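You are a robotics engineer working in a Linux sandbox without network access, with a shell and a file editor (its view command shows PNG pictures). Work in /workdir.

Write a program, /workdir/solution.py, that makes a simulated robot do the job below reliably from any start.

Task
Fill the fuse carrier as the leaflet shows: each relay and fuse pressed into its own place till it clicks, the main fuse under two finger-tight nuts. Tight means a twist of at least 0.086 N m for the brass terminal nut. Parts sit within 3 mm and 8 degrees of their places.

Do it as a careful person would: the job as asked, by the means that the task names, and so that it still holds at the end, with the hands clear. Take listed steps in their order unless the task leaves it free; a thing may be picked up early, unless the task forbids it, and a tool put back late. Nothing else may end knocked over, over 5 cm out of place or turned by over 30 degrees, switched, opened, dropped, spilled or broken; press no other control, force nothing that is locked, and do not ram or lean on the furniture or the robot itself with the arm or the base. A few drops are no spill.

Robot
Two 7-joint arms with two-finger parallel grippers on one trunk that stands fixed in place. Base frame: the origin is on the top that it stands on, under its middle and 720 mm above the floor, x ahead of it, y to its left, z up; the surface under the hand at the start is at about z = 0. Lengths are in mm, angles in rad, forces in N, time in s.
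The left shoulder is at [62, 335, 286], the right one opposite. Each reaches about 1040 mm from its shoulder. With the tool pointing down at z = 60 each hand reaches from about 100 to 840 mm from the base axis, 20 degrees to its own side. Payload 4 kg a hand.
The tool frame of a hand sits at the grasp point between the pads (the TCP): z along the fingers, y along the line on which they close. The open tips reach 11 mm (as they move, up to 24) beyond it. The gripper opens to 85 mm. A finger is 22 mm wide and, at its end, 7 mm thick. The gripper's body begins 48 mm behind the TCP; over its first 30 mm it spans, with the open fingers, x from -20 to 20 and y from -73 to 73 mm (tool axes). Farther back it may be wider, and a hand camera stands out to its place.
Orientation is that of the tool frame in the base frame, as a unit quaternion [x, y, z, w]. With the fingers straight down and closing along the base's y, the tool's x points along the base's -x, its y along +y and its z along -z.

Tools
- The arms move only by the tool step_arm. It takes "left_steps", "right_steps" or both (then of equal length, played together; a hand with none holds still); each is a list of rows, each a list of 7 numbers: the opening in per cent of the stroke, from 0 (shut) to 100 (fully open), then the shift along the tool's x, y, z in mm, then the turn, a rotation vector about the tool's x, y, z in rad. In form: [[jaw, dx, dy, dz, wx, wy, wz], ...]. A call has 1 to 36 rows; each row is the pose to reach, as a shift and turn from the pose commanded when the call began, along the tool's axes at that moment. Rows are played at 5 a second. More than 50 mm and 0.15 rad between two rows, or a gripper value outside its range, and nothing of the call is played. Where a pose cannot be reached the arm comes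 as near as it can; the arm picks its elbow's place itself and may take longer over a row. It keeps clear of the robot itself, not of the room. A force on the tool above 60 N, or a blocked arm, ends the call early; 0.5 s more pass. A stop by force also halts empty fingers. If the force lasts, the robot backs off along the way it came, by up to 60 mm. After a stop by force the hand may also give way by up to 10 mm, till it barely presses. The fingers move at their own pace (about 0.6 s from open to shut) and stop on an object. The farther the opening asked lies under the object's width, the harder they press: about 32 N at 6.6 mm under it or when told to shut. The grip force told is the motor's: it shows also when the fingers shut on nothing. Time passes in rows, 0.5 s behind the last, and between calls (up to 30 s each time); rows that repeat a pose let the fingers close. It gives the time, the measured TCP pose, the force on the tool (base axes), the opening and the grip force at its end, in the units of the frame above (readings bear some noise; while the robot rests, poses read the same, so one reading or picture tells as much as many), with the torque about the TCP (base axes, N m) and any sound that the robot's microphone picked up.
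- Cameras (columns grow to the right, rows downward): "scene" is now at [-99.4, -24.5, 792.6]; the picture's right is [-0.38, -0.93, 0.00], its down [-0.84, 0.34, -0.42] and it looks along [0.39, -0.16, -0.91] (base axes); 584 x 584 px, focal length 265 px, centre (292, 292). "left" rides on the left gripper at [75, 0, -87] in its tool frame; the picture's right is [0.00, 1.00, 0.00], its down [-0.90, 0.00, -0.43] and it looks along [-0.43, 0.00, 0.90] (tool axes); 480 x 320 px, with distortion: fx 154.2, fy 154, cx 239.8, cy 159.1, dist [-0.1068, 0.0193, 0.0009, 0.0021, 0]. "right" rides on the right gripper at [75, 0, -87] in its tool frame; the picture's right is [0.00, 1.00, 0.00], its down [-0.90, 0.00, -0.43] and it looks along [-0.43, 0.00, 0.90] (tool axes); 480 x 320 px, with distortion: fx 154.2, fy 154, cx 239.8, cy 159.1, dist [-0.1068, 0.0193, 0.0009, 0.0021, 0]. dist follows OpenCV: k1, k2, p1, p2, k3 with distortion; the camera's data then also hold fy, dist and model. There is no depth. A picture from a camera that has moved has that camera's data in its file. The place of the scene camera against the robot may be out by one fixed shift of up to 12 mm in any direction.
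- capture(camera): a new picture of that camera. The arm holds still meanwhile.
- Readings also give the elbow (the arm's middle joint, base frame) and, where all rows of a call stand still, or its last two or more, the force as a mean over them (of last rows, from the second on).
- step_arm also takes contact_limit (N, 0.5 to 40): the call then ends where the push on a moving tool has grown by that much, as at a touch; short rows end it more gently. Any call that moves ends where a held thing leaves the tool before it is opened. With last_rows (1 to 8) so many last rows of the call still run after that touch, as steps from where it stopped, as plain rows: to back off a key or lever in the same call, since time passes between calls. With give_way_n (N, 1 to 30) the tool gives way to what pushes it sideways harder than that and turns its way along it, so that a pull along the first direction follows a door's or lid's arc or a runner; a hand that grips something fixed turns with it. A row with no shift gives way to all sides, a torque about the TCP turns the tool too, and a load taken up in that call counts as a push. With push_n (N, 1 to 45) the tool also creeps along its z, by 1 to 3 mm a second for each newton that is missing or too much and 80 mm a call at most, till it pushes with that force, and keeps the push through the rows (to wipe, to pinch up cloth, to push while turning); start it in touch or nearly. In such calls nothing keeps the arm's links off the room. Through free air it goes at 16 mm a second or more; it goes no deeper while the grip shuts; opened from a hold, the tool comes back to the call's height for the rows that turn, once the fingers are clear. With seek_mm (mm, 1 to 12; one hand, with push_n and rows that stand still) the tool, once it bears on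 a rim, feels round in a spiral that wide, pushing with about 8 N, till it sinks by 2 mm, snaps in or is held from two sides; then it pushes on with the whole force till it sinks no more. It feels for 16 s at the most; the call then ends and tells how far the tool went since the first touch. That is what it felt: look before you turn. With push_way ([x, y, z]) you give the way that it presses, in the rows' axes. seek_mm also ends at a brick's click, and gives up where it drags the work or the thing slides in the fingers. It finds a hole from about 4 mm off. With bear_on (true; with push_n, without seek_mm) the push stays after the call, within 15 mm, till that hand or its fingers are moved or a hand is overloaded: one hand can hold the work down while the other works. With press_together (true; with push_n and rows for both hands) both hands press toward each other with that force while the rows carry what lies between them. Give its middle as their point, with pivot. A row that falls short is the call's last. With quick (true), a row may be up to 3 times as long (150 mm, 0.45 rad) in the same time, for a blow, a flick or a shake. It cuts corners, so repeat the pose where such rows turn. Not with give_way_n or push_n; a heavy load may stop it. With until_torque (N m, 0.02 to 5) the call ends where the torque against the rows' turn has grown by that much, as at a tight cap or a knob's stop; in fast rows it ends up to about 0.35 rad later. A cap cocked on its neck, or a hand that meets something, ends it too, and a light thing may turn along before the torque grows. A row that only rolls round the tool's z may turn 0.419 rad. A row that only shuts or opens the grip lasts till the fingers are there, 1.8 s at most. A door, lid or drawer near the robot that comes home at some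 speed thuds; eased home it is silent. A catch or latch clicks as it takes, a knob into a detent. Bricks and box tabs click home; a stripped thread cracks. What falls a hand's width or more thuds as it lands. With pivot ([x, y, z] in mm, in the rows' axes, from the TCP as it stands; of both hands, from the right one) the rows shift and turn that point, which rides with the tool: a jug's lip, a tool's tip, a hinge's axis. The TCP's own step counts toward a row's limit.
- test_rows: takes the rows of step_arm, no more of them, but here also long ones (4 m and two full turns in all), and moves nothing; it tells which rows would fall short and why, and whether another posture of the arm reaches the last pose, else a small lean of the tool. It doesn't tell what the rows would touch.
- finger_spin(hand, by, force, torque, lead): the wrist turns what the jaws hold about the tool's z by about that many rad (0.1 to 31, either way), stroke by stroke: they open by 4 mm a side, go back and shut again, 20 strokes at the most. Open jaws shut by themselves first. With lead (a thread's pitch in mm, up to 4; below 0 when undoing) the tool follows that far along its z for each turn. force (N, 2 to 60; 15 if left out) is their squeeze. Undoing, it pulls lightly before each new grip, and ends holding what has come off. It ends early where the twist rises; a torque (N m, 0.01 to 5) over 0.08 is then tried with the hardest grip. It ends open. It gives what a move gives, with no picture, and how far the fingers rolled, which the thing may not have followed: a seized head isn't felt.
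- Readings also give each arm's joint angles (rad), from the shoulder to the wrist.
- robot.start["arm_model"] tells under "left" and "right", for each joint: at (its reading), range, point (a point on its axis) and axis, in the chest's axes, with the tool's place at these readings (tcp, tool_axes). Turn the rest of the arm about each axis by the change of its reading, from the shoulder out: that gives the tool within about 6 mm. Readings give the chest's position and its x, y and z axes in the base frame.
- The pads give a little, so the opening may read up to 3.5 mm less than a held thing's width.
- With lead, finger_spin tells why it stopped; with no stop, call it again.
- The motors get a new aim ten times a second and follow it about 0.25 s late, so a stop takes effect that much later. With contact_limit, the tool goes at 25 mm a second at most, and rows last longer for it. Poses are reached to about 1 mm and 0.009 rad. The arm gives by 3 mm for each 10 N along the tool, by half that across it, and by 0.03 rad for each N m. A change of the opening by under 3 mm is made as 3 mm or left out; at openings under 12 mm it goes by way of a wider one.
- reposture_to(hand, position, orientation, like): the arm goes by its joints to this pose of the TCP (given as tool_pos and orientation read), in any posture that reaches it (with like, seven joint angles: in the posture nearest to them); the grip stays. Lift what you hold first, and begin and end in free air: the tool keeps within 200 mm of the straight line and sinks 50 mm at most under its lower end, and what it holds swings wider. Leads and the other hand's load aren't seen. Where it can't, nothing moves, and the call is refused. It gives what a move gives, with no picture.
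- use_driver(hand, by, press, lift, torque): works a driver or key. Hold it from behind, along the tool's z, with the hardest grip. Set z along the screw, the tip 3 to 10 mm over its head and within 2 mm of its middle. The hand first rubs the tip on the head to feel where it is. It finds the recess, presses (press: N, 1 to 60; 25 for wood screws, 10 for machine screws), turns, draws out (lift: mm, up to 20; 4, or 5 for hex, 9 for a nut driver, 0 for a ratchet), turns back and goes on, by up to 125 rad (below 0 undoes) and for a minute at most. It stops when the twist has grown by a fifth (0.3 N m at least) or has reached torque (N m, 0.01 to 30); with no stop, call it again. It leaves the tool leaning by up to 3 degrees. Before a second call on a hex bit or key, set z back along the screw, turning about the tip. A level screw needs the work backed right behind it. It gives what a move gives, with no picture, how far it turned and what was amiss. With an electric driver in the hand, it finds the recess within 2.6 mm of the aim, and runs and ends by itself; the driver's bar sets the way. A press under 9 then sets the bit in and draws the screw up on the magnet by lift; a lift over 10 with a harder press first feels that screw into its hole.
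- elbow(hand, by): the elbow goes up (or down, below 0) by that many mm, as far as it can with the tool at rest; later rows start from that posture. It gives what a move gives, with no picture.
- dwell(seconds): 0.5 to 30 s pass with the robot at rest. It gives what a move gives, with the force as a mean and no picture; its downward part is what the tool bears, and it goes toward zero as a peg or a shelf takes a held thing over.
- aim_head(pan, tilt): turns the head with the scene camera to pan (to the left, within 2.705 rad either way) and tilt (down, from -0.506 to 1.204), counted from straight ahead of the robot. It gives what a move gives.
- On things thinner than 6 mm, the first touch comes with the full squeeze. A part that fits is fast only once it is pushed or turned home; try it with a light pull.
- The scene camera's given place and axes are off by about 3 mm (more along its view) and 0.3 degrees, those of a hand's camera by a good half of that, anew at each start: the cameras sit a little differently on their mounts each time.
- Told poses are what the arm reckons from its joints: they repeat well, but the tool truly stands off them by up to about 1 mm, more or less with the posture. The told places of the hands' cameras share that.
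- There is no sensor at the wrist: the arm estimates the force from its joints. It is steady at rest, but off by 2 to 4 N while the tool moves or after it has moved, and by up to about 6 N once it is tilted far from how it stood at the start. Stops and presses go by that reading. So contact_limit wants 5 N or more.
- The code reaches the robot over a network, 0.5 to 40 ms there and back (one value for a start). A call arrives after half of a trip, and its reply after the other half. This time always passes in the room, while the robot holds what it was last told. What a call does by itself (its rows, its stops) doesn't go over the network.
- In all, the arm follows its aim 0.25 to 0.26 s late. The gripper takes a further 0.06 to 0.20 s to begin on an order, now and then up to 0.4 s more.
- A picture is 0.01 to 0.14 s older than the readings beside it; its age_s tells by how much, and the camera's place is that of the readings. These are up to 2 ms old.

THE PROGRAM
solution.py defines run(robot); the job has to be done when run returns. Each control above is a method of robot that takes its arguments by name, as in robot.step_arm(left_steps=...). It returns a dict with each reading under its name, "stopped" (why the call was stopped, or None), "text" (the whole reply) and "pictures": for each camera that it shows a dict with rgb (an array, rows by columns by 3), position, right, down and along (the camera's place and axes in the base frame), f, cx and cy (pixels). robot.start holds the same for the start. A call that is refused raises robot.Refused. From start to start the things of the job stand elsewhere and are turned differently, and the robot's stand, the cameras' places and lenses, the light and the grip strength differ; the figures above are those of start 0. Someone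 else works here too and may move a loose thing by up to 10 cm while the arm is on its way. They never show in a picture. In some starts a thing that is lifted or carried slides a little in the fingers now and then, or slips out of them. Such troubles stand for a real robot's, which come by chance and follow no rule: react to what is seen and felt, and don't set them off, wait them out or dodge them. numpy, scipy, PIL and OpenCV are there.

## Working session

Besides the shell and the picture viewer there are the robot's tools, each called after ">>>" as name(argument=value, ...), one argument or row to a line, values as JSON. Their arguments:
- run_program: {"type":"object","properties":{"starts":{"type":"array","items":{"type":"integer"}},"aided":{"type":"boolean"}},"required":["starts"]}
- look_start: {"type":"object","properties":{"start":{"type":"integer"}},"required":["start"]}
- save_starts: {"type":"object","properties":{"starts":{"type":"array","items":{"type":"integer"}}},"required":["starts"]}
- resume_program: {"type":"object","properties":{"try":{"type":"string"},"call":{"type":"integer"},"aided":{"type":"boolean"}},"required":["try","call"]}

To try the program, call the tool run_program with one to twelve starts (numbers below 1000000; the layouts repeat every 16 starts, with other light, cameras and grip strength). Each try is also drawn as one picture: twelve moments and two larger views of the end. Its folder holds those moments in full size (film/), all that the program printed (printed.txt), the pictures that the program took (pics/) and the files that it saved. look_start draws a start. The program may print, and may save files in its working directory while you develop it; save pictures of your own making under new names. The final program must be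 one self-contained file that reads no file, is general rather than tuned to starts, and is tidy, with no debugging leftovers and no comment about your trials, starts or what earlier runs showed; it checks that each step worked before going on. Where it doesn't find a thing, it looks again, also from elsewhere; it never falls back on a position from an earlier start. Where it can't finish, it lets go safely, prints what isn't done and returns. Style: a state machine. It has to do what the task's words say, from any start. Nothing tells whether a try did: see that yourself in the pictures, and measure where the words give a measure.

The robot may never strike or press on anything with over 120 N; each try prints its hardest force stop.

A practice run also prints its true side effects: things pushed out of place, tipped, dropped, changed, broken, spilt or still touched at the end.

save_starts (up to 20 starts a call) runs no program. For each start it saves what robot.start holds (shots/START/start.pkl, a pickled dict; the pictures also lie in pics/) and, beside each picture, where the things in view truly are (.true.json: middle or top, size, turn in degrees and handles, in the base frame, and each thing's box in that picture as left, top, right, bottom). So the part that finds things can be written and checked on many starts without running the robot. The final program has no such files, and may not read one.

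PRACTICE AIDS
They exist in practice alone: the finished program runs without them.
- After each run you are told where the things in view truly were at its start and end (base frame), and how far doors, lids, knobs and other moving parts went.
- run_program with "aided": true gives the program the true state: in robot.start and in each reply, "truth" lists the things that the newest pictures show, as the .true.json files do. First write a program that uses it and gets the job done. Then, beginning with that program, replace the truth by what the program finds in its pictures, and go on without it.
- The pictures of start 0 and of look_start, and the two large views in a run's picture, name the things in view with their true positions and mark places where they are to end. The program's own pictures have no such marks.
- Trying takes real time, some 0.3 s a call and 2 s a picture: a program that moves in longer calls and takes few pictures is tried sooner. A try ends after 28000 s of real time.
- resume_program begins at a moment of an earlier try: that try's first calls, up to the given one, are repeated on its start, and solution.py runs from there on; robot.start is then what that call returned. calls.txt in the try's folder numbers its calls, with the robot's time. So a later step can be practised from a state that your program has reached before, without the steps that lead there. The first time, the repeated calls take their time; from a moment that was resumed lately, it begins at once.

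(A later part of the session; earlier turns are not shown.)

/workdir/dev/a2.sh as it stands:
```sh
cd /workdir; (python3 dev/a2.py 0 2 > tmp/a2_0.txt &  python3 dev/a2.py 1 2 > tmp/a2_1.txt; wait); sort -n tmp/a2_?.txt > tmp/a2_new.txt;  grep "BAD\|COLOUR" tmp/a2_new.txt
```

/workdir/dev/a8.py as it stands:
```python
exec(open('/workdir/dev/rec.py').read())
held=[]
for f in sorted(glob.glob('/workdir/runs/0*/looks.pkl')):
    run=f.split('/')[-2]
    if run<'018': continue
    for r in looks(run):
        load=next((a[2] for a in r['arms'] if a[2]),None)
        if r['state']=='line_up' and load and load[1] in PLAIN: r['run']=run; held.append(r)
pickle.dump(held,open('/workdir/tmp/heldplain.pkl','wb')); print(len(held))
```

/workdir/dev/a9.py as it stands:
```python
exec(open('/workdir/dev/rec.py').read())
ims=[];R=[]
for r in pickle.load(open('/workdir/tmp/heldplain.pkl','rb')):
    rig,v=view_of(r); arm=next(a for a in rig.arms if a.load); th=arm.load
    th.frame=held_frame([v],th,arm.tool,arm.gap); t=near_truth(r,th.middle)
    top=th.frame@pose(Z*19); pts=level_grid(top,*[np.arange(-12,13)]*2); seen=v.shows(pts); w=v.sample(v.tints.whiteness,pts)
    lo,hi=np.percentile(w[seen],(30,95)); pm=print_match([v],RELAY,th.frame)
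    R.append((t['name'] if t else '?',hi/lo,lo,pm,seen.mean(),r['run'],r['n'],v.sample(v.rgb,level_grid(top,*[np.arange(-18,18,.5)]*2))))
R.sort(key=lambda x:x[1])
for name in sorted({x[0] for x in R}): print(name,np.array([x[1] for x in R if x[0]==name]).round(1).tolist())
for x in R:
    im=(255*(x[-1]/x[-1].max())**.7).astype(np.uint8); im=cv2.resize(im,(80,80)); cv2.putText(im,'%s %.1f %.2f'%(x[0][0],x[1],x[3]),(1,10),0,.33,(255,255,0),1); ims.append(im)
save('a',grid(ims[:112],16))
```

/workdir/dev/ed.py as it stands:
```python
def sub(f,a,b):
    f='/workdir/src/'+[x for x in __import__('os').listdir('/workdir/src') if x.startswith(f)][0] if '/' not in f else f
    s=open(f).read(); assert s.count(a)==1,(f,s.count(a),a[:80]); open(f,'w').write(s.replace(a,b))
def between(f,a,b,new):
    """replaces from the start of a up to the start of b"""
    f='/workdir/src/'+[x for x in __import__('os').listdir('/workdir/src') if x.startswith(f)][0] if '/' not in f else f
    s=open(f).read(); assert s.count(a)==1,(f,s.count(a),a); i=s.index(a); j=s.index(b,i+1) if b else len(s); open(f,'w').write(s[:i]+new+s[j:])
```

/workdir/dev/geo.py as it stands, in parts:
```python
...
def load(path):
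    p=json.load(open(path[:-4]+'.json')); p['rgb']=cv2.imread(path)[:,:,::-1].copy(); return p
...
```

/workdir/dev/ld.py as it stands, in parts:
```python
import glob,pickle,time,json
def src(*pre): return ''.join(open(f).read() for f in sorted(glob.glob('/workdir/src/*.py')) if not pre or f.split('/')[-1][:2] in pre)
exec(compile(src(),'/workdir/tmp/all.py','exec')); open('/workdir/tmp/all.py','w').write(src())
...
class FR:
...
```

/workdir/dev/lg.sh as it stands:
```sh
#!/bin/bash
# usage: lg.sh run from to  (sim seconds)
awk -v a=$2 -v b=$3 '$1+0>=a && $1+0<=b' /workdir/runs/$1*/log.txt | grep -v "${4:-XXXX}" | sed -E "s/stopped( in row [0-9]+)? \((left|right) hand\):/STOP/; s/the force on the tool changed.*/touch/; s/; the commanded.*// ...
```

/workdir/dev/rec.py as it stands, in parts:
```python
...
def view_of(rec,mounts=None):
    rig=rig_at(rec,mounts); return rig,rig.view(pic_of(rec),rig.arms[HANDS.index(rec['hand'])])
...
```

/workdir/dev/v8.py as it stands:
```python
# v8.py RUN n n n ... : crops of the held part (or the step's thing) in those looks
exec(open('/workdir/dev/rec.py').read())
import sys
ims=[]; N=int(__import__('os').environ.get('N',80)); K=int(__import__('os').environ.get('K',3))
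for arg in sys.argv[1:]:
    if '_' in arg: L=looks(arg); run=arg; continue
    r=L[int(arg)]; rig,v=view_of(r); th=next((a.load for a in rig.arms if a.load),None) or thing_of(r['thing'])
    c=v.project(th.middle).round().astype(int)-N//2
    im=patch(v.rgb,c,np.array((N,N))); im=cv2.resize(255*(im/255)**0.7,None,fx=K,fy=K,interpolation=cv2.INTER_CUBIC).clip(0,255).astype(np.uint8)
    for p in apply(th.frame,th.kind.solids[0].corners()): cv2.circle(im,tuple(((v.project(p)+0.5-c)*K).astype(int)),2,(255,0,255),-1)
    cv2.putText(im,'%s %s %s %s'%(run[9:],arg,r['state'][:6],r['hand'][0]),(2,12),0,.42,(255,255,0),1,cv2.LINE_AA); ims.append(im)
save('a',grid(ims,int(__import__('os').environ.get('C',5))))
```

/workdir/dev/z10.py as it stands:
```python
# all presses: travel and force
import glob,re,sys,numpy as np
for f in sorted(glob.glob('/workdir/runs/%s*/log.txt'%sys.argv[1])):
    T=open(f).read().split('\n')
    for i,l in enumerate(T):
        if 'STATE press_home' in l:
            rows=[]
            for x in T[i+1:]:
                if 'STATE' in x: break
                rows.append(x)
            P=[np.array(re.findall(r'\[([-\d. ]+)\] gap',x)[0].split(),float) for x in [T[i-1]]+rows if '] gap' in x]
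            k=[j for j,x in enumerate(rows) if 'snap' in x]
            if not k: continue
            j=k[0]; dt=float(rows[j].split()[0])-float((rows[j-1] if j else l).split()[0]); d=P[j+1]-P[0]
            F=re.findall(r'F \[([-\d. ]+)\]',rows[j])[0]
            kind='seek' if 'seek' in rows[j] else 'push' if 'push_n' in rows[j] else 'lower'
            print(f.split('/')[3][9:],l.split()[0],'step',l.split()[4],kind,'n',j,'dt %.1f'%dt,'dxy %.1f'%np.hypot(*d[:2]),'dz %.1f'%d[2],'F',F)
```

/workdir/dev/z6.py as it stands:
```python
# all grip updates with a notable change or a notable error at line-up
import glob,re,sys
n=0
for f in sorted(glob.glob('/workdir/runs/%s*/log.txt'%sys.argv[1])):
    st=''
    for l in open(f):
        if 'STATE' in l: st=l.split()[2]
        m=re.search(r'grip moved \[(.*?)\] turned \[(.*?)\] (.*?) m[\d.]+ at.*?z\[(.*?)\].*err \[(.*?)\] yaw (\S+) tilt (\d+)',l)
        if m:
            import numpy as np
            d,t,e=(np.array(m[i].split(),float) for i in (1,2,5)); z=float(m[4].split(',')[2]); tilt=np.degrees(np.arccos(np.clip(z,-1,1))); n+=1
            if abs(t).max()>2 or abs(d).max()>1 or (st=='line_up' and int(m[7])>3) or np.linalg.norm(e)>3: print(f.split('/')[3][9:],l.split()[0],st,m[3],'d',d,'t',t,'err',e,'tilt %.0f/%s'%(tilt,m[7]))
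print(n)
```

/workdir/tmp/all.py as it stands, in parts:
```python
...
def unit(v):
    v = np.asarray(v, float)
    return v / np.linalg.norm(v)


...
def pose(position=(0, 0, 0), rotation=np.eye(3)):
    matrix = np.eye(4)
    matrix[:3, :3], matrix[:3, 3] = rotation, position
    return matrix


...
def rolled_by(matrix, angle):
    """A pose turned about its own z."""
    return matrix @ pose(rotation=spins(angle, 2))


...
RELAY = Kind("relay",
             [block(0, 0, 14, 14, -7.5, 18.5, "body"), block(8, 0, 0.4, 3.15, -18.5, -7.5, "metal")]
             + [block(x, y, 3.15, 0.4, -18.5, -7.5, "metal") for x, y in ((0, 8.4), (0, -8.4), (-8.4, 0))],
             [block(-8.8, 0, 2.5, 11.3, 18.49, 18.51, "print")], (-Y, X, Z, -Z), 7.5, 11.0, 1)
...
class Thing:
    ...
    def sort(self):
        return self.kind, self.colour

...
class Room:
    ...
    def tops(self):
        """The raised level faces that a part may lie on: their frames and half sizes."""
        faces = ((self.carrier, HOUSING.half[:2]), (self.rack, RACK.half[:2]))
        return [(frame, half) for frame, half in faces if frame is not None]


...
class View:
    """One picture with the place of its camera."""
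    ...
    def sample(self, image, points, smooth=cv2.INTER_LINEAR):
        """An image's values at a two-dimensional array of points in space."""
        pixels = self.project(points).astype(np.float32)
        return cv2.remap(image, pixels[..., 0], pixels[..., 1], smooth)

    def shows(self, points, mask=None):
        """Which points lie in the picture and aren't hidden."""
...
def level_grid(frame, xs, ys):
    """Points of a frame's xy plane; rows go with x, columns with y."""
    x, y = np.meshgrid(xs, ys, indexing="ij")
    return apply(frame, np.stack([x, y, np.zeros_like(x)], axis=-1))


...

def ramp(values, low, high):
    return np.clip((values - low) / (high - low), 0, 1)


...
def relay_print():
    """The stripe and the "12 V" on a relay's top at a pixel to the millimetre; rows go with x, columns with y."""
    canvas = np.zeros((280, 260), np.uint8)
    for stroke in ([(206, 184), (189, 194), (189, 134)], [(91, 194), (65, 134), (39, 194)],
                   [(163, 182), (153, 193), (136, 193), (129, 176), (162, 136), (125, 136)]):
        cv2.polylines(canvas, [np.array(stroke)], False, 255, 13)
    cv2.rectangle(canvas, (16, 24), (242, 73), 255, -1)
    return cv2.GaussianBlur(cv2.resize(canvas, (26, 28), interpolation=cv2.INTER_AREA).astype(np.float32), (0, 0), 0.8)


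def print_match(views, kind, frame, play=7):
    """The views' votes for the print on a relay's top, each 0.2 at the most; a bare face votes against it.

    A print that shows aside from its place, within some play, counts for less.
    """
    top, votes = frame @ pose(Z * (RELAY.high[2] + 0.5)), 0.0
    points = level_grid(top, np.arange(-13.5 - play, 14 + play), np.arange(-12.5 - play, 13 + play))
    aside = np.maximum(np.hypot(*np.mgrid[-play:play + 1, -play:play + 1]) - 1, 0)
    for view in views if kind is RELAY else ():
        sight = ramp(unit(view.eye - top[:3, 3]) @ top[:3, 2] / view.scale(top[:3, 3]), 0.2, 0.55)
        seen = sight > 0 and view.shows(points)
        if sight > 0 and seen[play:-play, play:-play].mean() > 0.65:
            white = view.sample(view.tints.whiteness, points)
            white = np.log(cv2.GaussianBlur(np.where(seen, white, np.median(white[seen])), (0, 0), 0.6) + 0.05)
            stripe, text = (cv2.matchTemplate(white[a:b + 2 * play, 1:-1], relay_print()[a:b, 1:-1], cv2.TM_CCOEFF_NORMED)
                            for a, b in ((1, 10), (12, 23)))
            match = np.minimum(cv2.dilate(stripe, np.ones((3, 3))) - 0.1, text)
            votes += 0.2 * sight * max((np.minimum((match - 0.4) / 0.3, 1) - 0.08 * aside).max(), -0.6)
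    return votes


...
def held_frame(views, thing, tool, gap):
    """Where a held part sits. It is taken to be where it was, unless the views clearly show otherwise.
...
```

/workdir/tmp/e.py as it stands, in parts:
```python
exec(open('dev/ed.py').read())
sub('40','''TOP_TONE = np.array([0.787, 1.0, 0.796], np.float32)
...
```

View /workdir/tmp/a.png

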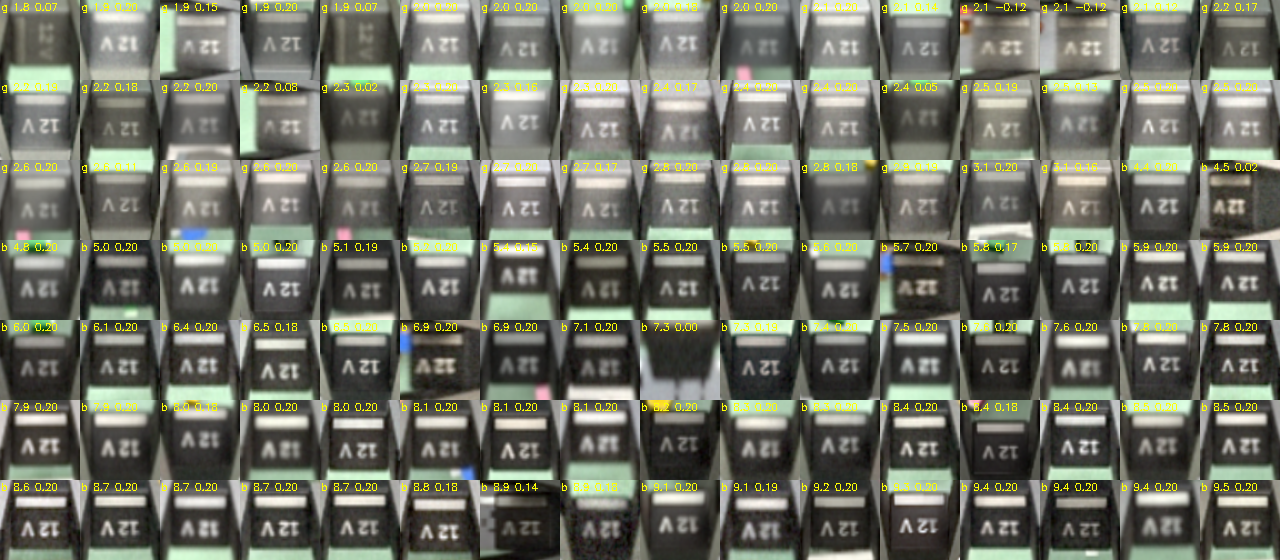

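```bash
cd /workdir; cat >> dev/a9.py <<'E'
print([(x[0][0],round(x[1],1),round(x[3],2),x[5],x[6]) for x in R if x[3]<0.1])
E
python3 dev/a9.py | tail -1; W=230 dev/lg.sh 023_start70 3430 3610 " s l\| s r\| R l\| R r" | cut -c1-210 | head -60
```

```text
[('g', np.float64(1.8), np.float64(0.07), '023_start70', 353), ('g', np.float64(1.9), np.float64(0.07), '023_start70', 354), ('g', np.float64(2.1), np.float64(-0.12), '020_start120', 53), ('g', np.float64(2.1), np.float64(-0.12), '020_start120', 51), ('g', np.float64(2.2), np.float64(0.08), '020_start120', 52), ('g', np.float64(2.3), np.float64(0.02), '023_start70', 220), ('g', np.float64(2.4), np.float64(0.05), '023_start70', 221), ('b', np.float64(4.5), np.float64(0.02), '018_start27', 45), ('b', np.float64(7.3), 0.0, '018_start25', 37)]
3430.0 #1893 s l 2 [237.3 -130.1 96.3] gap 38.1 F [0.9 2.7 1.3] j7 -2.57
3431.3 #1894 s l 4 [238. -130.7 159.5] gap 38.1 F [-2.5 -0.9 0.8] j7 -2.60
3431.3 STATE done green blade fuse for (-35, -57) step 16 cpu 229
3431.3 STATE next_step step 16 cpu 229
3431.3 STATE check_all step None cpu 229
3432.6 #1895 R l 0 [277.7 -106.8 142.5] gap 38.1 F [-2. -0.3 -0.5] j7 -2.57 span 0.20 off 0.01 dt 1.3
3434.3 #1896 s l 3 [277.2 -106.9 142.8] gap 85.3 F [0.2 2.3 -0.7] j7 -2.58
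3434.3 #1897 look 340 left
3434.3 STATE next_step step None cpu 229
3434.3 STATE find grey relay for (40, 31) step 4 cpu 229
3434.3 STATE inspect step 4 cpu 229
3436.6 #1898 R l 0 [286.4 -48.5 174.3] gap 85.3 F [-2.5 1.7 0.2] j7 -2.33 span 0.26 off 0.01 dt 2.3
3438.3 #1899 R l 0 [406.5 30.8 109.8] gap 85.3 F [-3.4 0.7 0.9] j7 -2.01 span 0.32 off 0.01 dt 1.7
3439.4 #1900 s l 3 [406.1 30.4 110.1] gap 85.3 F [-3.4 0.5 0.9] j7 -2.01
3439.4 #1901 look 341 left
3441.8 #1902 s l 9 [406.3 29.6 109.9] gap 85.3 F [-1.5 -0.6 0.3] j7 -1.44
3441.8 #1903 look 342 left
3441.8 examine grey relay [406.2 30.1 18.5] -> grey relay m0.82 at [405.1 22.1 14. ] z[0.01, 1.0, 0.0] | err [-0.9 -7.9 -5. ] yaw -90.0 tilt 0 WRONG
3441.8 STATE pick step 4 cpu 231
3443.2 #1904 s r 2 [469.4 -317.1 149.6] gap 42.9 F [2.4 4.5 1.9] j7 -1.16
3444.9 #1905 R l 0 [475. 251.1 165.8] gap 85.3 F [-0.9 0.8 0.7] j7 -1.45 span 0.32 off 0.02 dt 1.7
3447.6 #1906 R r 0 [438.8 -129.2 117.9] gap 42.9 F [2.5 2.4 1.7] j7 -1.86 span 0.71 off 0.03 dt 2.7
3450.1 #1907 R r 0 [405.2 28.1 100.8] gap 42.9 F [2.8 1.7 -0.1] j7 -2.46 span 0.59 off 0.06 dt 2.5
3453.6 #1908 s r 13 cl8 [405.4 27.3 30.8] gap 42.9 F [0.5 1.1 0.5] j7 -2.47
3455.1 #1909 s r 3 [405.4 27.3 30.8] gap 28.1 F [0.6 1. 0.6] j7 -2.47
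3456.6 #1910 s r 5 cl12 [405.1 27.6 46.3] gap 28.1 F [2. 1.8 0. ] j7 -2.47
3457.9 #1911 s r 4 [405.2 27.4 101.3] gap 28.1 F [1.9 3.1 -0.8] j7 -2.45
3457.9 STATE carry step 4 right cpu 231
3457.9 grasp w 28.0 tip [7.1 -0. 5.1] z [1.0, -0.0, -0.0] y [0.0, 1.0, -0.0] False
3457.9 STATE hand_over step 4 right cpu 231
3460.3 #1912 R r 0 [404.7 34.5 124. ] gap 28.1 F [1.7 2.6 -0.5] j7 -2.35 span 0.51 off 0.05 dt 2.4
3461.6 #1913 s l 2 [475.5 250.4 165.3] gap 42.4 F [-0.9 0.5 0.2] j7 -1.45
3466.8 #1914 R l 0 [403.8 182.2 155. ] gap 42.4 F [-0.7 0.2 -0.5] j7 0.11 span 1.56 off 0.02 dt 5.2
3469.6 #1915 R l 0 [428.2 178. 236.9] gap 42.4 F [0.4 -0.2 -1.6] j7 0.84 span 0.73 off 0.02 dt 2.8
3471.6 #1916 R l 0 [436. 116. 138.7] gap 42.4 F [-4.3 0.7 -0.9] j7 0.97 span 0.43 off 0.01 dt 2.0
3471.6 #1917 look 343 right
3471.6 #1918 look 344 left
3471.6 grip moved [-9.5 -0. -12.5] turned [-0. 80.8 -0. ] grey relay m0.82 at [406.8 40. 121.6] z[0.21, 0.46, -0.86] | err [-1.2 -1. 8.6] yaw -110.0 tilt 22 WRONG x[-0.29, -0.81, -0.51]
3471.6 STATE carry step 4 right cpu 232
3471.6 grasp w 28.1 tip [7.5 -0. 18.6] z [0.16, -0.0, 0.99] y [0.0, 1.0, 0.0] False
3471.6 STATE hand_over step 4 right cpu 232
3474.3 #1919 R l 0 [463.5 205.8 288.9] gap 42.4 F [-1.9 0.4 -0.8] j7 0.93 span 0.41 off 0.00 dt 2.7
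3475.9 #1920 R l 0 [467.2 276.6 117.9] gap 42.4 F [-1. 1.1 -3.4] j7 0.97 span 0.33 off 0.00 dt 1.6
3477.4 #1921 R r 0 [220.3 43.3 182.3] gap 28.1 F [2. 4.1 -0.4] j7 -2.26 span 0.26 off 0.06 dt 1.5
3480.7 #1922 R r 0 [353.4 -85.5 170.8] gap 28.1 F [1.6 4.7 3.1] j7 -2.16 span 1.01 off 0.05 dt 3.3
3482.5 #1923 R r 0 [427.4 -175.1 220.8] gap 28.1 F [0.5 2.9 2.2] j7 -2.16 span 0.41 off 0.01 dt 1.8
3483.4 #1924 s l 2 [467.3 276.6 118.4] gap 42.4 F [-1.9 -0.7 -4.2] j7 0.97
3483.4 refused Rure_to reposture_to was refused: it found no way there; nothing moved
3485.4 #1926 R l 0 [401.7 102.8 188.4] gap 42.4 F [-2.4 -0.7 -0.5] j7 0.75 span 0.47 off 0.01 dt 2.0
3487.5 #1927 R l 0 [391.1 9.7 260.7] gap 42.4 F [0.4 -0.5 -2.3] j7 0.53 span 0.47 off 0.00 dt 2.1
3489.9 #1928 R l 0 [415.7 -80. 207.9] gap 42.4 F [-0.1 1.1 -3. ] j7 0.28 span 0.58 off 0.00 dt 2.4
3489.9 #1929 look 345 right
3489.9 #1930 look 346 left
3489.9 grip moved [1.7 0. -3.8] turned [0. 11.9 -0. ] grey relay m0.82 at [429.7 -173.8 220.6] z[-0.36, 0.92, -0.13] | err [3.7 -10.8 1.6] yaw -162.0 tilt 82 WRONG x[-0.93, -0.37, -0.01]
3494.0 #1931 s l 14 cl8 [421.8 -154.2 217.7] gap 42.4 F [0.3 -0.4 -1.1] j7 0.43
3495.3 #1932 s l 3 [422.2 -153.8 217.6] gap 28.4 F [2.7 0.3 -2. ] j7 0.43
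3496.6 #1933 s r 3 [427.3 -175.2 220.6] gap 39.7 F [0.8 3.9 3.7] j7 -2.15
3497.9 #1934 s r 4 [449. -240.8 229.8] gap 39.7 F [0.8 4.6 2.2] j7 -2.21
3497.9 #1935 look 347 left
3497.9 #1936 look 348 right
```

```bash
cd /workdir; N=150 K=2 C=4 python3 dev/v8.py 023_start70 220 221 343 344 345 346 349 350 351 352 353 354; python3 dev/z6.py 023_start70 | grep -i "grey\|WRONG" | cut -c1-200 | head -20
```

```text
70 3471.6 hand_over grey relay d [ -9.5  -0.  -12.5] t [-0.  80.8 -0. ] err [-1.2 -1.   8.6] tilt 149/22
70 3489.9 hand_over grey relay d [ 1.7  0.  -3.8] t [ 0.  11.9 -0. ] err [  3.7 -10.8   1.6] tilt 97/82
70 3497.9 hand_over grey relay d [  0.1  -0.  -11.1] t [ 127.2 -127.2    0.4] err [0.5 0.3 0.1] tilt 83/82
70 3521.6 hand_over grey relay d [-0.1  0.  -0.1] t [-0.3  0.  90. ] err [-0.1 -0.4  0.3] tilt 88/87
```

View /workdir/tmp/a.png

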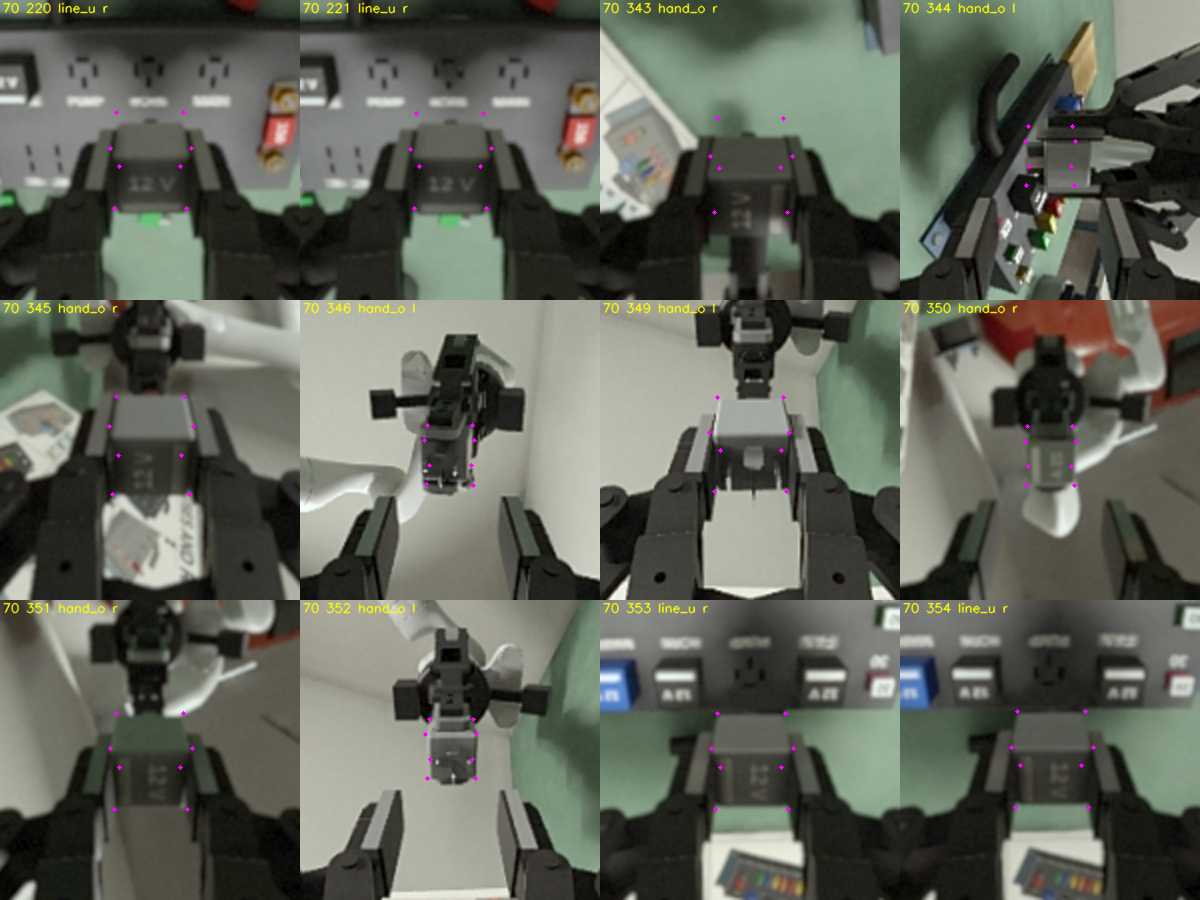

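```bash
cd /workdir; sed -i "s/and load\[1\] in PLAIN/and load[0]=='relay'/" dev/a8.py; python3 dev/a8.py; cat > dev/a10.py <<'E'
exec(open('/workdir/dev/rec.py').read())
import os
if not os.path.exists('/workdir/tmp/tops.pkl'):
    out=[]
    for r in pickle.load(open('/workdir/tmp/heldplain.pkl','rb')):
        rig,v=view_of(r); arm=next(a for a in rig.arms if a.load); th=arm.load
        fr=held_frame([v],th,arm.tool,arm.gap); v.tints=type('T',(),{})  if 0 else v.tints
        w=v.tints.whiteness; v.tints=None; v.rgb=v.bare=v.rack=v.rack_top=None
        out.append((r['run'],r['n'],th.colour,fr,v.__dict__,w))
    pickle.dump(out,open('/workdir/tmp/tops.pkl','wb'))
R=[]
for run,n,col,fr,d,w in pickle.load(open('/workdir/tmp/tops.pkl','rb')):
    v=View.__new__(View); v.__dict__=d; v.tints=FR(0); v.tints.whiteness=w
    votes=np.array([print_match([v],RELAY,rolled_by(fr,k*math.pi/2)) for k in range(4)])
    R.append((votes[0]-votes[1:].max(),run,n,col,votes))
R.sort(key=lambda x:x[0])
for x in R[:14]: print('%.2f'%x[0],x[1],x[2],x[3],x[4].round(2).tolist())
print(len(R),'margins',np.percentile([x[0] for x in R],[10,25,50]).round(2).tolist(),'wrong max',np.percentile([x[4][1:].max() for x in R],[50,90,97]).round(2).tolist())
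E
python3 dev/a10.py
```

```text
171
-0.14 020_start120 51 grey [-0.12, -0.12, -0.12, 0.02]
-0.14 020_start120 53 grey [-0.12, -0.12, -0.12, 0.02]
0.00 018_start25 37 black [0.0, 0.0, 0.0, 0.0]
0.01 023_start70 220 black [0.02, -0.12, 0.02, -0.12]
0.02 018_start25 36 black [0.15, -0.12, 0.13, -0.06]
0.03 023_start70 221 black [0.05, -0.12, 0.02, -0.12]
0.05 020_start120 52 grey [0.08, -0.12, -0.12, 0.03]
0.07 018_start27 45 black [0.02, -0.11, -0.12, -0.04]
0.10 018_start38 189 blue [0.18, -0.12, 0.09, -0.08]
0.10 020_start48 55 blue [0.2, -0.12, 0.1, -0.12]
0.11 018_start30 59 blue [0.18, -0.12, 0.08, -0.08]
0.11 020_start120 50 grey [0.15, -0.12, -0.12, 0.04]
0.11 023_start70 354 grey [0.07, -0.04, -0.12, -0.12]
0.11 018_start25 73 black [0.2, -0.12, 0.09, -0.07]
171 margins [0.13, 0.16, 0.19] wrong max [0.0, 0.05, 0.08]
```

```bash
cd /workdir; cat > dev/a11.py <<'E'
exec(open('/workdir/dev/rec.py').read())
T=pickle.load(open('/workdir/tmp/tops.pkl','rb')); play=7
P=[]
for run,n,col,fr,d,w in T:
    v=View.__new__(View); v.__dict__=d; ims=[]
    for k in range(4):
        top=rolled_by(fr,k*math.pi/2)@pose(Z*19); points=level_grid(top,np.arange(-13.5-play,14+play),np.arange(-12.5-play,13+play)); seen=v.shows(points)
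        x=v.sample(w,points); ims.append(np.where(seen,x,np.median(x[seen])))
    if unit(v.eye-top[:3,3])@top[:3,2]>0.1: P.append((run,n,ims))
aside=np.maximum(np.hypot(*np.mgrid[-play:play+1,-play:play+1])-1,0)
G=lambda a,s:cv2.GaussianBlur(a,(0,0),s)
def score(w,hp,off,mode,sq):
    w=np.log(G(w,0.6)+off); t=relay_print()
    if hp: w=w-G(w,hp); t=t-G(t,hp)
    if sq: w=w/np.sqrt(G(w*w,sq)+0.0004)
    s,x=(cv2.matchTemplate(w[a:b+2*play,1:-1],t[a:b,1:-1],cv2.TM_CCOEFF_NORMED) for a,b in((1,10),(12,23)))
    s=cv2.dilate(s,np.ones((3,3)))
    m=np.minimum(s-0.1,x) if mode==0 else 0.3*s+0.7*x if mode==1 else np.minimum(s,x) 
    return (m-0.024*aside).max()
RIGHT={('023_start70',353):None,('023_start70',354):None}
for hp,off,mode,sq in [(0,.05,0,0),(0,.02,0,0),(2,.02,0,0),(3,.02,0,0),(2,.02,1,0),(3,.02,1,0),(2,.02,0,3),(3,.02,0,3),(2,.02,1,3),(3,.02,1,3),(3,.02,2,3),(2,.02,2,4),(1.5,.02,2,4)]:
    S=np.array([[score(w,hp,off,mode,sq) for w in ims] for _,_,ims in P]); o=np.sort(S,axis=1); mg=o[:,3]-o[:,2]
    print(hp,off,mode,sq,'best',np.percentile(o[:,3],[0,3,10,50]).round(2).tolist(),'second',np.percentile(o[:,2],[50,90,100]).round(2).tolist(),'margin',np.percentile(mg,[0,3,10,50]).round(2).tolist(),[(P[i][0][-3:],P[i][1],int(S[i].argmax())) for i in np.nonzero(S.argmax(axis=1))[0]])
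E
python3 dev/a11.py | cut -c1-260
```

```text
0 0.05 0 0 best [0.43, 0.5, 0.65, 0.78] second [0.4, 0.48, 0.6] margin [0.01, 0.17, 0.27, 0.39] [('120', 51, 3), ('120', 53, 3)]
0 0.02 0 0 best [0.42, 0.49, 0.64, 0.78] second [0.41, 0.48, 0.6] margin [0.01, 0.16, 0.26, 0.39] [('120', 51, 3), ('120', 53, 3)]
2 0.02 0 0 best [0.32, 0.61, 0.68, 0.76] second [0.28, 0.35, 0.42] margin [0.04, 0.29, 0.38, 0.48] [('t27', 45, 3), ('t70', 353, 1), ('t70', 354, 1)]
3 0.02 0 0 best [0.36, 0.63, 0.7, 0.78] second [0.3, 0.38, 0.45] margin [0.02, 0.26, 0.38, 0.48] [('t27', 45, 3), ('t70', 353, 1), ('t70', 354, 1)]
2 0.02 1 0 best [0.45, 0.67, 0.74, 0.81] second [0.38, 0.43, 0.51] margin [0.05, 0.3, 0.35, 0.44] [('t27', 45, 3), ('t70', 353, 1), ('t70', 354, 1)]
3 0.02 1 0 best [0.5, 0.71, 0.76, 0.83] second [0.4, 0.45, 0.53] margin [0.06, 0.27, 0.35, 0.43] [('t27', 45, 3), ('t70', 353, 1), ('t70', 354, 1)]
2 0.02 0 3 best [0.38, 0.59, 0.7, 0.77] second [0.29, 0.36, 0.42] margin [0.11, 0.28, 0.38, 0.48] [('t27', 45, 3), ('t70', 353, 1), ('t70', 354, 1)]
3 0.02 0 3 best [0.45, 0.63, 0.73, 0.79] second [0.3, 0.39, 0.45] margin [0.12, 0.24, 0.38, 0.48] [('t27', 45, 3), ('t70', 353, 1), ('t70', 354, 1)]
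2 0.02 1 3 best [0.46, 0.66, 0.76, 0.81] second [0.39, 0.45, 0.51] margin [0.09, 0.29, 0.35, 0.43] [('t27', 45, 3), ('t70', 353, 1), ('t70', 354, 1)]
3 0.02 1 3 best [0.52, 0.72, 0.79, 0.83] second [0.41, 0.47, 0.53] margin [0.11, 0.29, 0.35, 0.43] [('t27', 45, 3), ('t70', 353, 1), ('t70', 354, 1)]
3 0.02 2 3 best [0.51, 0.7, 0.75, 0.8] second [0.33, 0.41, 0.46] margin [0.17, 0.31, 0.37, 0.47] [('t27', 45, 3), ('t70', 353, 1), ('t70', 354, 1)]
2 0.02 2 4 best [0.46, 0.65, 0.71, 0.77] second [0.32, 0.38, 0.43] margin [0.13, 0.33, 0.36, 0.46] [('t27', 45, 3), ('t70', 353, 1), ('t70', 354, 1)]
1.5 0.02 2 4 best [0.41, 0.59, 0.68, 0.75] second [0.29, 0.36, 0.41] margin [0.13, 0.32, 0.36, 0.46] [('t27', 45, 3), ('t70', 353, 1), ('t70', 354, 1)]
```

```bash
cd /workdir; python3 - <<'E'
exec(open('dev/ed.py').read())
sub('40','''    return cv2.GaussianBlur(cv2.resize(canvas, (26, 28), interpolation=cv2.INTER_AREA).astype(np.float32), (0, 0), 0.8)
''','''    image = blurred(cv2.resize(canvas, (26, 28), interpolation=cv2.INTER_AREA).astype(np.float32), 0.8)
    return image - blurred(image, 3)
''')
between('40',"            white = np.log(cv2.GaussianBlur(np.where(seen","    return votes",'''            white = np.log(blurred(np.where(seen, white, np.median(white[seen])), 0.6) + 0.02)
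            white -= blurred(white, 3)
            white /= np.sqrt(blurred(white ** 2, 3) + 0.0004)
            stripe, text = (cv2.matchTemplate(white[a:b + 2 * play, 1:-1], relay_print()[a:b, 1:-1], cv2.TM_CCOEFF_NORMED)
                            for a, b in ((1, 10), (12, 23)))
            match = np.minimum(cv2.dilate(stripe, np.ones((3, 3))), text)
            votes += 0.2 * sight * max((np.minimum((match - 0.42) / 0.28, 1) - 0.08 * aside).max(), -0.6)
''')
sub('30','''def ramp(values''','''def blurred(image, sigma):
    return cv2.GaussianBlur(image, (0, 0), sigma)


def ramp(values''')
import re,glob
for f in glob.glob('/workdir/src/*.py'):
    s=open(f).read()
    s2=re.sub(r'cv2\.GaussianBlur\((?!image, \(0, 0\), sigma)(.*?), \(0, 0\), ([0-9.]+)\)',r'blurred(\1, \2)',s)
    if s2!=s: open(f,'w').write(s2)
E
grep -n "GaussianBlur" src/*.py; grep -l "held_frame" dev/*.py; python3 dev/a10.py | tail -8; bash dev/a2.sh; cat dev/v7.py
```

```text
src/30_view.py:125:    return cv2.GaussianBlur(image, (0, 0), sigma)
dev/a10.py
dev/a9.py
dev/fake.py
dev/v10.py
dev/v11.py
dev/v12.py
dev/v19.py
dev/v7.py
dev/y4.py
0.17 018_start31 46 black [0.2, -0.12, -0.06, 0.03]
0.17 023_start70 220 black [0.17, -0.07, -0.0, -0.11]
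0.17 018_start40 52 blue [0.2, -0.11, -0.09, 0.03]
0.18 018_start27 44 black [0.2, -0.12, -0.01, 0.02]
0.18 020_start53 62 blue [0.2, -0.12, -0.12, 0.02]
0.19 023_start58 49 black [0.18, -0.09, -0.06, -0.0]
0.19 021_start39 19 blue [0.2, -0.12, -0.07, 0.01]
171 margins [0.19, 0.22, 0.26] wrong max [-0.06, 0.0, 0.03]
 17 018_26  43 black relay d  1 grey relay  m0.94 edge 0.51 shade  0.01 [1. 0. 0.]  COLOUR
 54 018_38 141 black relay d 10 none BAD
 55 018_38 143 black relay d 11 none BAD
 57 018_38 152 grey relay  d  7 black relay m0.88 edge 0.42 shade -0.25 [-0.  0.  0.]  COLOUR
187 023_70  56 grey relay  d  6 black relay m0.75 edge 0.44 shade -1.48 [-1.  1. -1.]  COLOUR
192 023_70 218 grey relay  d  1 black relay m0.71 edge 0.42 shade -0.01 [-0.  0. -0.]  COLOUR
196 023_70 341 grey relay  d  1 black relay m0.82 edge 0.43 shade -0.45 [ 0. -0. -0.]  COLOUR
exec(open('/workdir/dev/rec.py').read())
import sys
pairs,held=pickle.load(open('/workdir/tmp/set.pkl','rb')); rng=np.random.default_rng(0)
cases=[]
for recs in held:
    rig=rig_at(recs[0],recs[0]['mounts']); arm=next(a for a in rig.arms if a.load); th=arm.load
    views=[view_of(r,r['mounts'])[1] for r in recs]
    ts=[t for r in recs for t in r['truth'] if true_kind(t['name'])==th.sort]
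    if not ts: continue
    t=min(ts,key=lambda t:np.linalg.norm(t['centre']-th.middle))
    cases.append((recs[0]['run'][9:],recs[0]['n'],views,th,arm.tool,t))
def one(c,shift=(0,0,0)):
    run,n,views,th,tool,t=c; x=Thing(th.kind,th.colour,moved(th.frame,tool[:3,:3]@shift))
    f=held_frame(views,x,tool); return [(m[:3,3]-t['centre'])@tool[:3,:3] for m in (x.frame,f)],[np.degrees(np.arccos(m[2,2]))-t['tilt'] for m in (x.frame,f)]
if __name__=='__main__':
  for c in cases:
    e,a=one(c); e2,a2=one(c,(3,0,-3))
    print(c[0],c[1],len(c[2]),c[3].name[-9:],'pred',e[0],'%.0f'%a[0],'fit',e[1],'%.0f'%a[1],'shifted',e2[1],'%.0f'%a2[1])
```

```bash
cd /workdir; grep -n "left the fingers\|left the tool" runs/023_start59/log.txt | head -3 | cut -c1-150; t=$(grep -m1 "STATE press_on_top" runs/023_start59/log.txt | awk '{print $1}'); W=200 dev/lg.sh 023_start59 $(python3 -c "print($t-32,$t+25)") | head -40; python3 dev/z10.py 023 | tail -30 | cut -c1-170; grep -n -A32 "def pressing" src/50_plan.py
```

```text
921:1233.9     #675 step_a r 10 {'push_n': 32.0, 'seek_mm': 4} [131.5  39.   88.3] gap 0.0 F [ 1.3 -0.1  2.2] j7 1.13 the right tool went since the fi
922:1233.9 TROUBLE the yellow blade fuse has left the fingers
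986:1324.9     #722 step_a r 4  [132.6  34.5 105. ] gap 0.0 F [-0.9 -0.7  1.5] j7 -2.10 stopped in row 4 (right hand): the held thing left the tool; t
1206.0 #657 s r 3 [342.3 -185. 178.4] gap 8.9 F [0.6 -1.6 1.9] j7 0.26
1207.3 #658 s l 3 [337.1 -139.4 167. ] gap 40.0 F [-0.7 -1.3 0.5] j7 -1.90
1208.6 #659 s l 4 [373.3 -89.2 200.5] gap 40.0 F [0.1 1.3 -0.1] j7 -1.91
1208.6 #660 look 86 right
1208.6 #661 look 87 left
1208.6 grip moved [-0.1 -0. -0.1] turned [-0. 0. 0.] yellow blade fuse m1.04 at [325.3 -157.8 156.4] z[0.31, -0.68, 0.67] | err [0.3 -0.8 0.4] yaw 54.0 tilt 48 x[-0.8, 0.19, 0.57]
1208.6 STATE carry step 11 right cpu 60
1208.6 grasp w 9.0 tip [-3.9 0. 13.8] z [0.1, -0.0, -1.0] y [0.0, 1.0, -0.0] False
1208.6 STATE line_up step 11 right cpu 60
1208.6 grasp w 8.9 tip [-3.9 0. 13.8] z [0.1, -0.0, -1.0] y [0.0, 1.0, -0.0] False
1211.0 #662 R l 0 [284.5 197.9 174.4] gap 40.0 F [-0.2 1.3 0.5] j7 -1.91 span 0.41 off 0.03 dt 2.4
1212.6 #663 R l 0 [483.2 361.1 220. ] gap 40.0 F [0.3 -0.8 0.8] j7 -1.91 span 0.29 off 0.01 dt 1.6
1218.1 #664 R r 0 [131.8 33.9 169.3] gap 8.9 F [0.9 -0.5 0.8] j7 1.29 span 1.15 off 0.02 dt 5.5
1219.2 #665 s r 3 [132.1 33.8 169.5] gap 8.9 F [0.9 -0.5 0.8] j7 1.29
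1219.2 #666 look 88 right
1219.2 grip moved [0. -0. -0.] turned [0. -0. 0.] yellow blade fuse m1.04 at [138.5 33.7 131.3] z[-0.0, 0.0, 1.0] | err [1.5 -0.3 0.3] yaw -90.0 tilt 0 x[1.0, -0.0, 0.0]
1219.2 carrier [12] [173.3 -23.7 42. ] yaw 0.11 mount [0. 0. 0.] [0. 0. 0.] []
1220.6 #667 s r 4 [132.2 33.9 105.2] gap 8.9 F [0.3 -1.3 1.4] j7 1.17
1221.7 #668 s r 3 [131.4 34.2 105.1] gap 8.9 F [0.7 -1.3 0.8] j7 1.17
1222.8 #669 s r 3 [132.4 34.2 106.1] gap 8.9 F [1.1 -1.1 -0.5] j7 1.17
1222.8 STATE press_home step 11 right cpu 60
1224.9 #670 s r 14 cl6 [132.7 34.3 95.8] gap 8.9 F [0.3 0.3 0.6] j7 1.15 STOP touch
1226.4 #671 s r 5 push_n: 14.0 [133.1 34.3 89.9] gap 8.9 F [-0.6 -2.7 12.4] j7 1.13
1227.9 #672 s r 5 push_n: 20.0 [131.8 36.3 85.8] gap 9.2 F [-1.3 -2.2 18.1] j7 1.12
1229.4 #673 s r 5 push_n: 26.0 [131.8 36.3 85.8] gap 9.2 F [-1.5 -3.8 25.6] j7 1.12
1230.9 #674 s r 5 push_n: 32.0 [131.9 36.4 85.8] gap 9.2 F [-1.5 -4.9 30.7] j7 1.12
1233.9 #675 s r 10 push_n: 32.0, seek_mm: 4 [131.5 39. 88.3] gap 0.0 F [1.3 -0.1 2.2] j7 1.13 went: [-0.3, 2.6, 2.5] STOP the held thing left the tool
1233.9 TROUBLE the yellow blade fuse has left the fingers
1233.9 STATE recover step 11 right cpu 60
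1235.0 #676 s r 2 [131.3 38.5 88.6] gap 8.1 F [1.3 0.3 2.3] j7 1.13
1236.0 #677 s r 2 [131.1 33.1 106.6] gap 8.1 F [1. -0.4 1.1] j7 1.17
1237.3 #678 s r 4 [132. 33.2 170.4] gap 8.1 F [-0.6 -0.7 0.9] j7 1.30
1237.3 STATE press_on_top step 11 cpu 60
1238.5 #679 s r 2 [131.6 33.3 170.2] gap 0.0 F [0.2 -1.2 1. ] j7 1.30
1242.3 #680 R r 0 [138.3 34.5 173.1] gap 0.0 F [1. -0.4 0.4] j7 0.21 span 1.09 off 0.06 dt 3.8
1245.6 #681 s r 9 cl10 [138.3 33.6 109.5] gap 0.0 F [0.2 -1.2 1.9] j7 0.23
1248.9 #682 s r 14 cl6 [138.3 34.1 88.4] gap 0.0 F [0.8 -1.2 1.6] j7 0.23 heard: snap STOP touch
1250.4 #683 s r 5 push_n: 14.0 [139.3 34.7 87.5] gap 0.0 F [3.5 -3.8 13.4] j7 0.23
1252.0 #684 s r 5 push_n: 20.0 [139.5 34.8 87.3] gap 0.0 F [3.1 -4.7 18.2] j7 0.23
1253.5 #685 s r 5 push_n: 26.0 [139.6 35. 87.2] gap 0.0 F [2.7 -6.3 25.3] j7 0.23
68 1499.7 step 14 push n 2 dt 1.6 dxy 0.8 dz -20.1 F -1.   3.6 17.6
68 1615.5 step 15 push n 2 dt 1.6 dxy 0.6 dz -20.8 F -1.8  3.8 17.3
68 1734.1 step 16 seek n 5 dt 11.3 dxy 1.6 dz -24.1 F -0.1  0.2  1.5
69 595.8 step 3 push n 3 dt 1.5 dxy 0.9 dz -19.0 F -1.2  8.9 25.6
69 702.8 step 4 push n 2 dt 1.6 dxy 0.8 dz -21.0 F -0.7  5.9 16.1
69 775.3 step 5 push n 3 dt 1.6 dxy 0.4 dz -20.3 F -4.7  8.8 25.6
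69 843.5 step 6 push n 2 dt 1.6 dxy 0.7 dz -19.4 F -3.9 -2.6 17.9
69 1071.8 step 7 push n 3 dt 1.6 dxy 0.9 dz -24.2 F -3.5  9.8 26.7
69 1139.0 step 8 seek n 2 dt 4.1 dxy 1.6 dz -22.4 F  1.  -0.6  3. 
69 1220.9 step 9 push n 3 dt 1.6 dxy 0.7 dz -22.7 F -2.8  8.2 25.8
69 1297.1 step 10 push n 2 dt 1.5 dxy 0.2 dz -20.9 F -1.2  5.1 18.7
69 1412.9 step 11 push n 2 dt 1.6 dxy 0.2 dz -20.6 F -1.6  3.4 14.6
69 1483.9 step 12 push n 2 dt 1.5 dxy 0.5 dz -21.5 F -2.8  7.2 20.3
69 1565.5 step 13 seek n 2 dt 2.8 dxy 1.2 dz -22.9 F  0.2 -0.9  1.3
69 1687.7 step 14 push n 3 dt 1.5 dxy 2.2 dz -21.6 F -1.1  6.  25.7
69 1766.4 step 15 push n 2 dt 1.5 dxy 1.8 dz -23.2 F -1.9  6.2 15. 
69 1843.4 step 16 push n 2 dt 1.5 dxy 1.7 dz -19.7 F -1.5  3.6 15.2
70 730.8 step 3 push n 2 dt 1.5 dxy 0.5 dz -19.5 F -3.4  4.5 14.8
70 2378.0 step 5 push n 2 dt 1.5 dxy 0.3 dz -19.5 F -1.3 -0.8 16.6
70 2446.1 step 6 push n 3 dt 1.5 dxy 0.7 dz -19.1 F -3.5 10.3 26.6
70 2512.6 step 7 push n 2 dt 1.5 dxy 0.8 dz -22.7 F -1.  -1.9 15.7
70 2608.1 step 8 seek n 2 dt 4.2 dxy 1.1 dz -22.2 F 0.7 2.1 0.3
70 2711.2 step 9 seek n 2 dt 4.6 dxy 1.1 dz -23.8 F 0.9 0.5 1.4
70 2782.6 step 10 seek n 2 dt 5.9 dxy 2.5 dz -19.8 F 2.2 1.  2.1
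70 2850.7 step 11 push n 2 dt 1.5 dxy 0.8 dz -20.6 F -2.9  4.4 14.3
70 2947.8 step 12 push n 2 dt 1.5 dxy 0.4 dz -20.0 F -1.8 -2.5 20.1
70 3051.1 step 13 push n 2 dt 1.5 dxy 0.9 dz -19.3 F -3.2  7.3 19.6
70 3249.7 step 14 push n 2 dt 1.5 dxy 0.2 dz -21.8 F -1.1 -1.7 21. 
70 3359.8 step 15 push n 2 dt 1.5 dxy 1.6 dz -19.5 F -5.9  5.8 20.3
70 3421.2 step 16 push n 2 dt 1.5 dxy 1.4 dz -19.6 F -1.7  3.7 16.9
193:    def pressing(self):
194-        """The best move that sets the shut finger tips on the top of the part in its place, or None."""
195-        place, moves = self.room.place(self.step), []
196-        for arm, yaw, lean in itertools.product(self.rig.arms, np.arange(4) * math.pi / 2, (0, 0.2, -0.2)):
197-            grasp = Grasp(tips_on(Z * self.kind.high[2], turn(Y * lean) @ turn(Z * yaw) @ DOWN), 0)
198-            moves.append(self.entry(arm, grasp, place, self.ways_in(arm), self.round_place, (0,)))
199-        return min(filter(None, moves), key=lambda move: move.cost + move.station.cost() + 20 * move.grasp.lean, default=None)
200-
201-    def takers(self, arm):
202-        """The arm's ways to put the part home, the best first."""
203-        if arm not in self.seatings:
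204-            grasps = [grasp for grasp in grasps_of(self.kind) if grasp.lean < 0.3]
205-            moves = filter(None, (self.seating(arm, grasp) for grasp in grasps[:500]))
206-            self.seatings[arm] = sorted(itertools.islice(moves, 80), key=lambda move: move.grasp.cost + move.cost)
207-        return self.seatings[arm]
208-
209-    def take_overs(self, giver, grasp):
210-        """The other arm's seating moves whose grasps fit beside the giver's, the best first."""
211-        return (move for move in self.takers(giver.other) if not grasp.rough and hands_fit(grasp, move.grasp))
212-
213-    def onward(self, arm, grasp):
214-        """The cost of the rest of the step once an arm holds the part."""
215-        seating = self.seating(arm, grasp)
216-        if seating:
217-            return seating.cost
218-        taker = next(self.take_overs(arm, grasp), None)
219-        return HAND_OVER_COST + taker.grasp.cost + taker.cost if taker else PARK_COST
220-
221-    def least_onward(self, arm, grasp):
222-        if grasp.may_seat and self.takers(arm):
223-            return self.takers(arm)[0].cost - 0.5
224-        takers = self.takers(arm.other)
225-        return min(HAND_OVER_COST + takers[0].grasp.cost + takers[0].cost, PARK_COST) if takers else PARK_COST
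```

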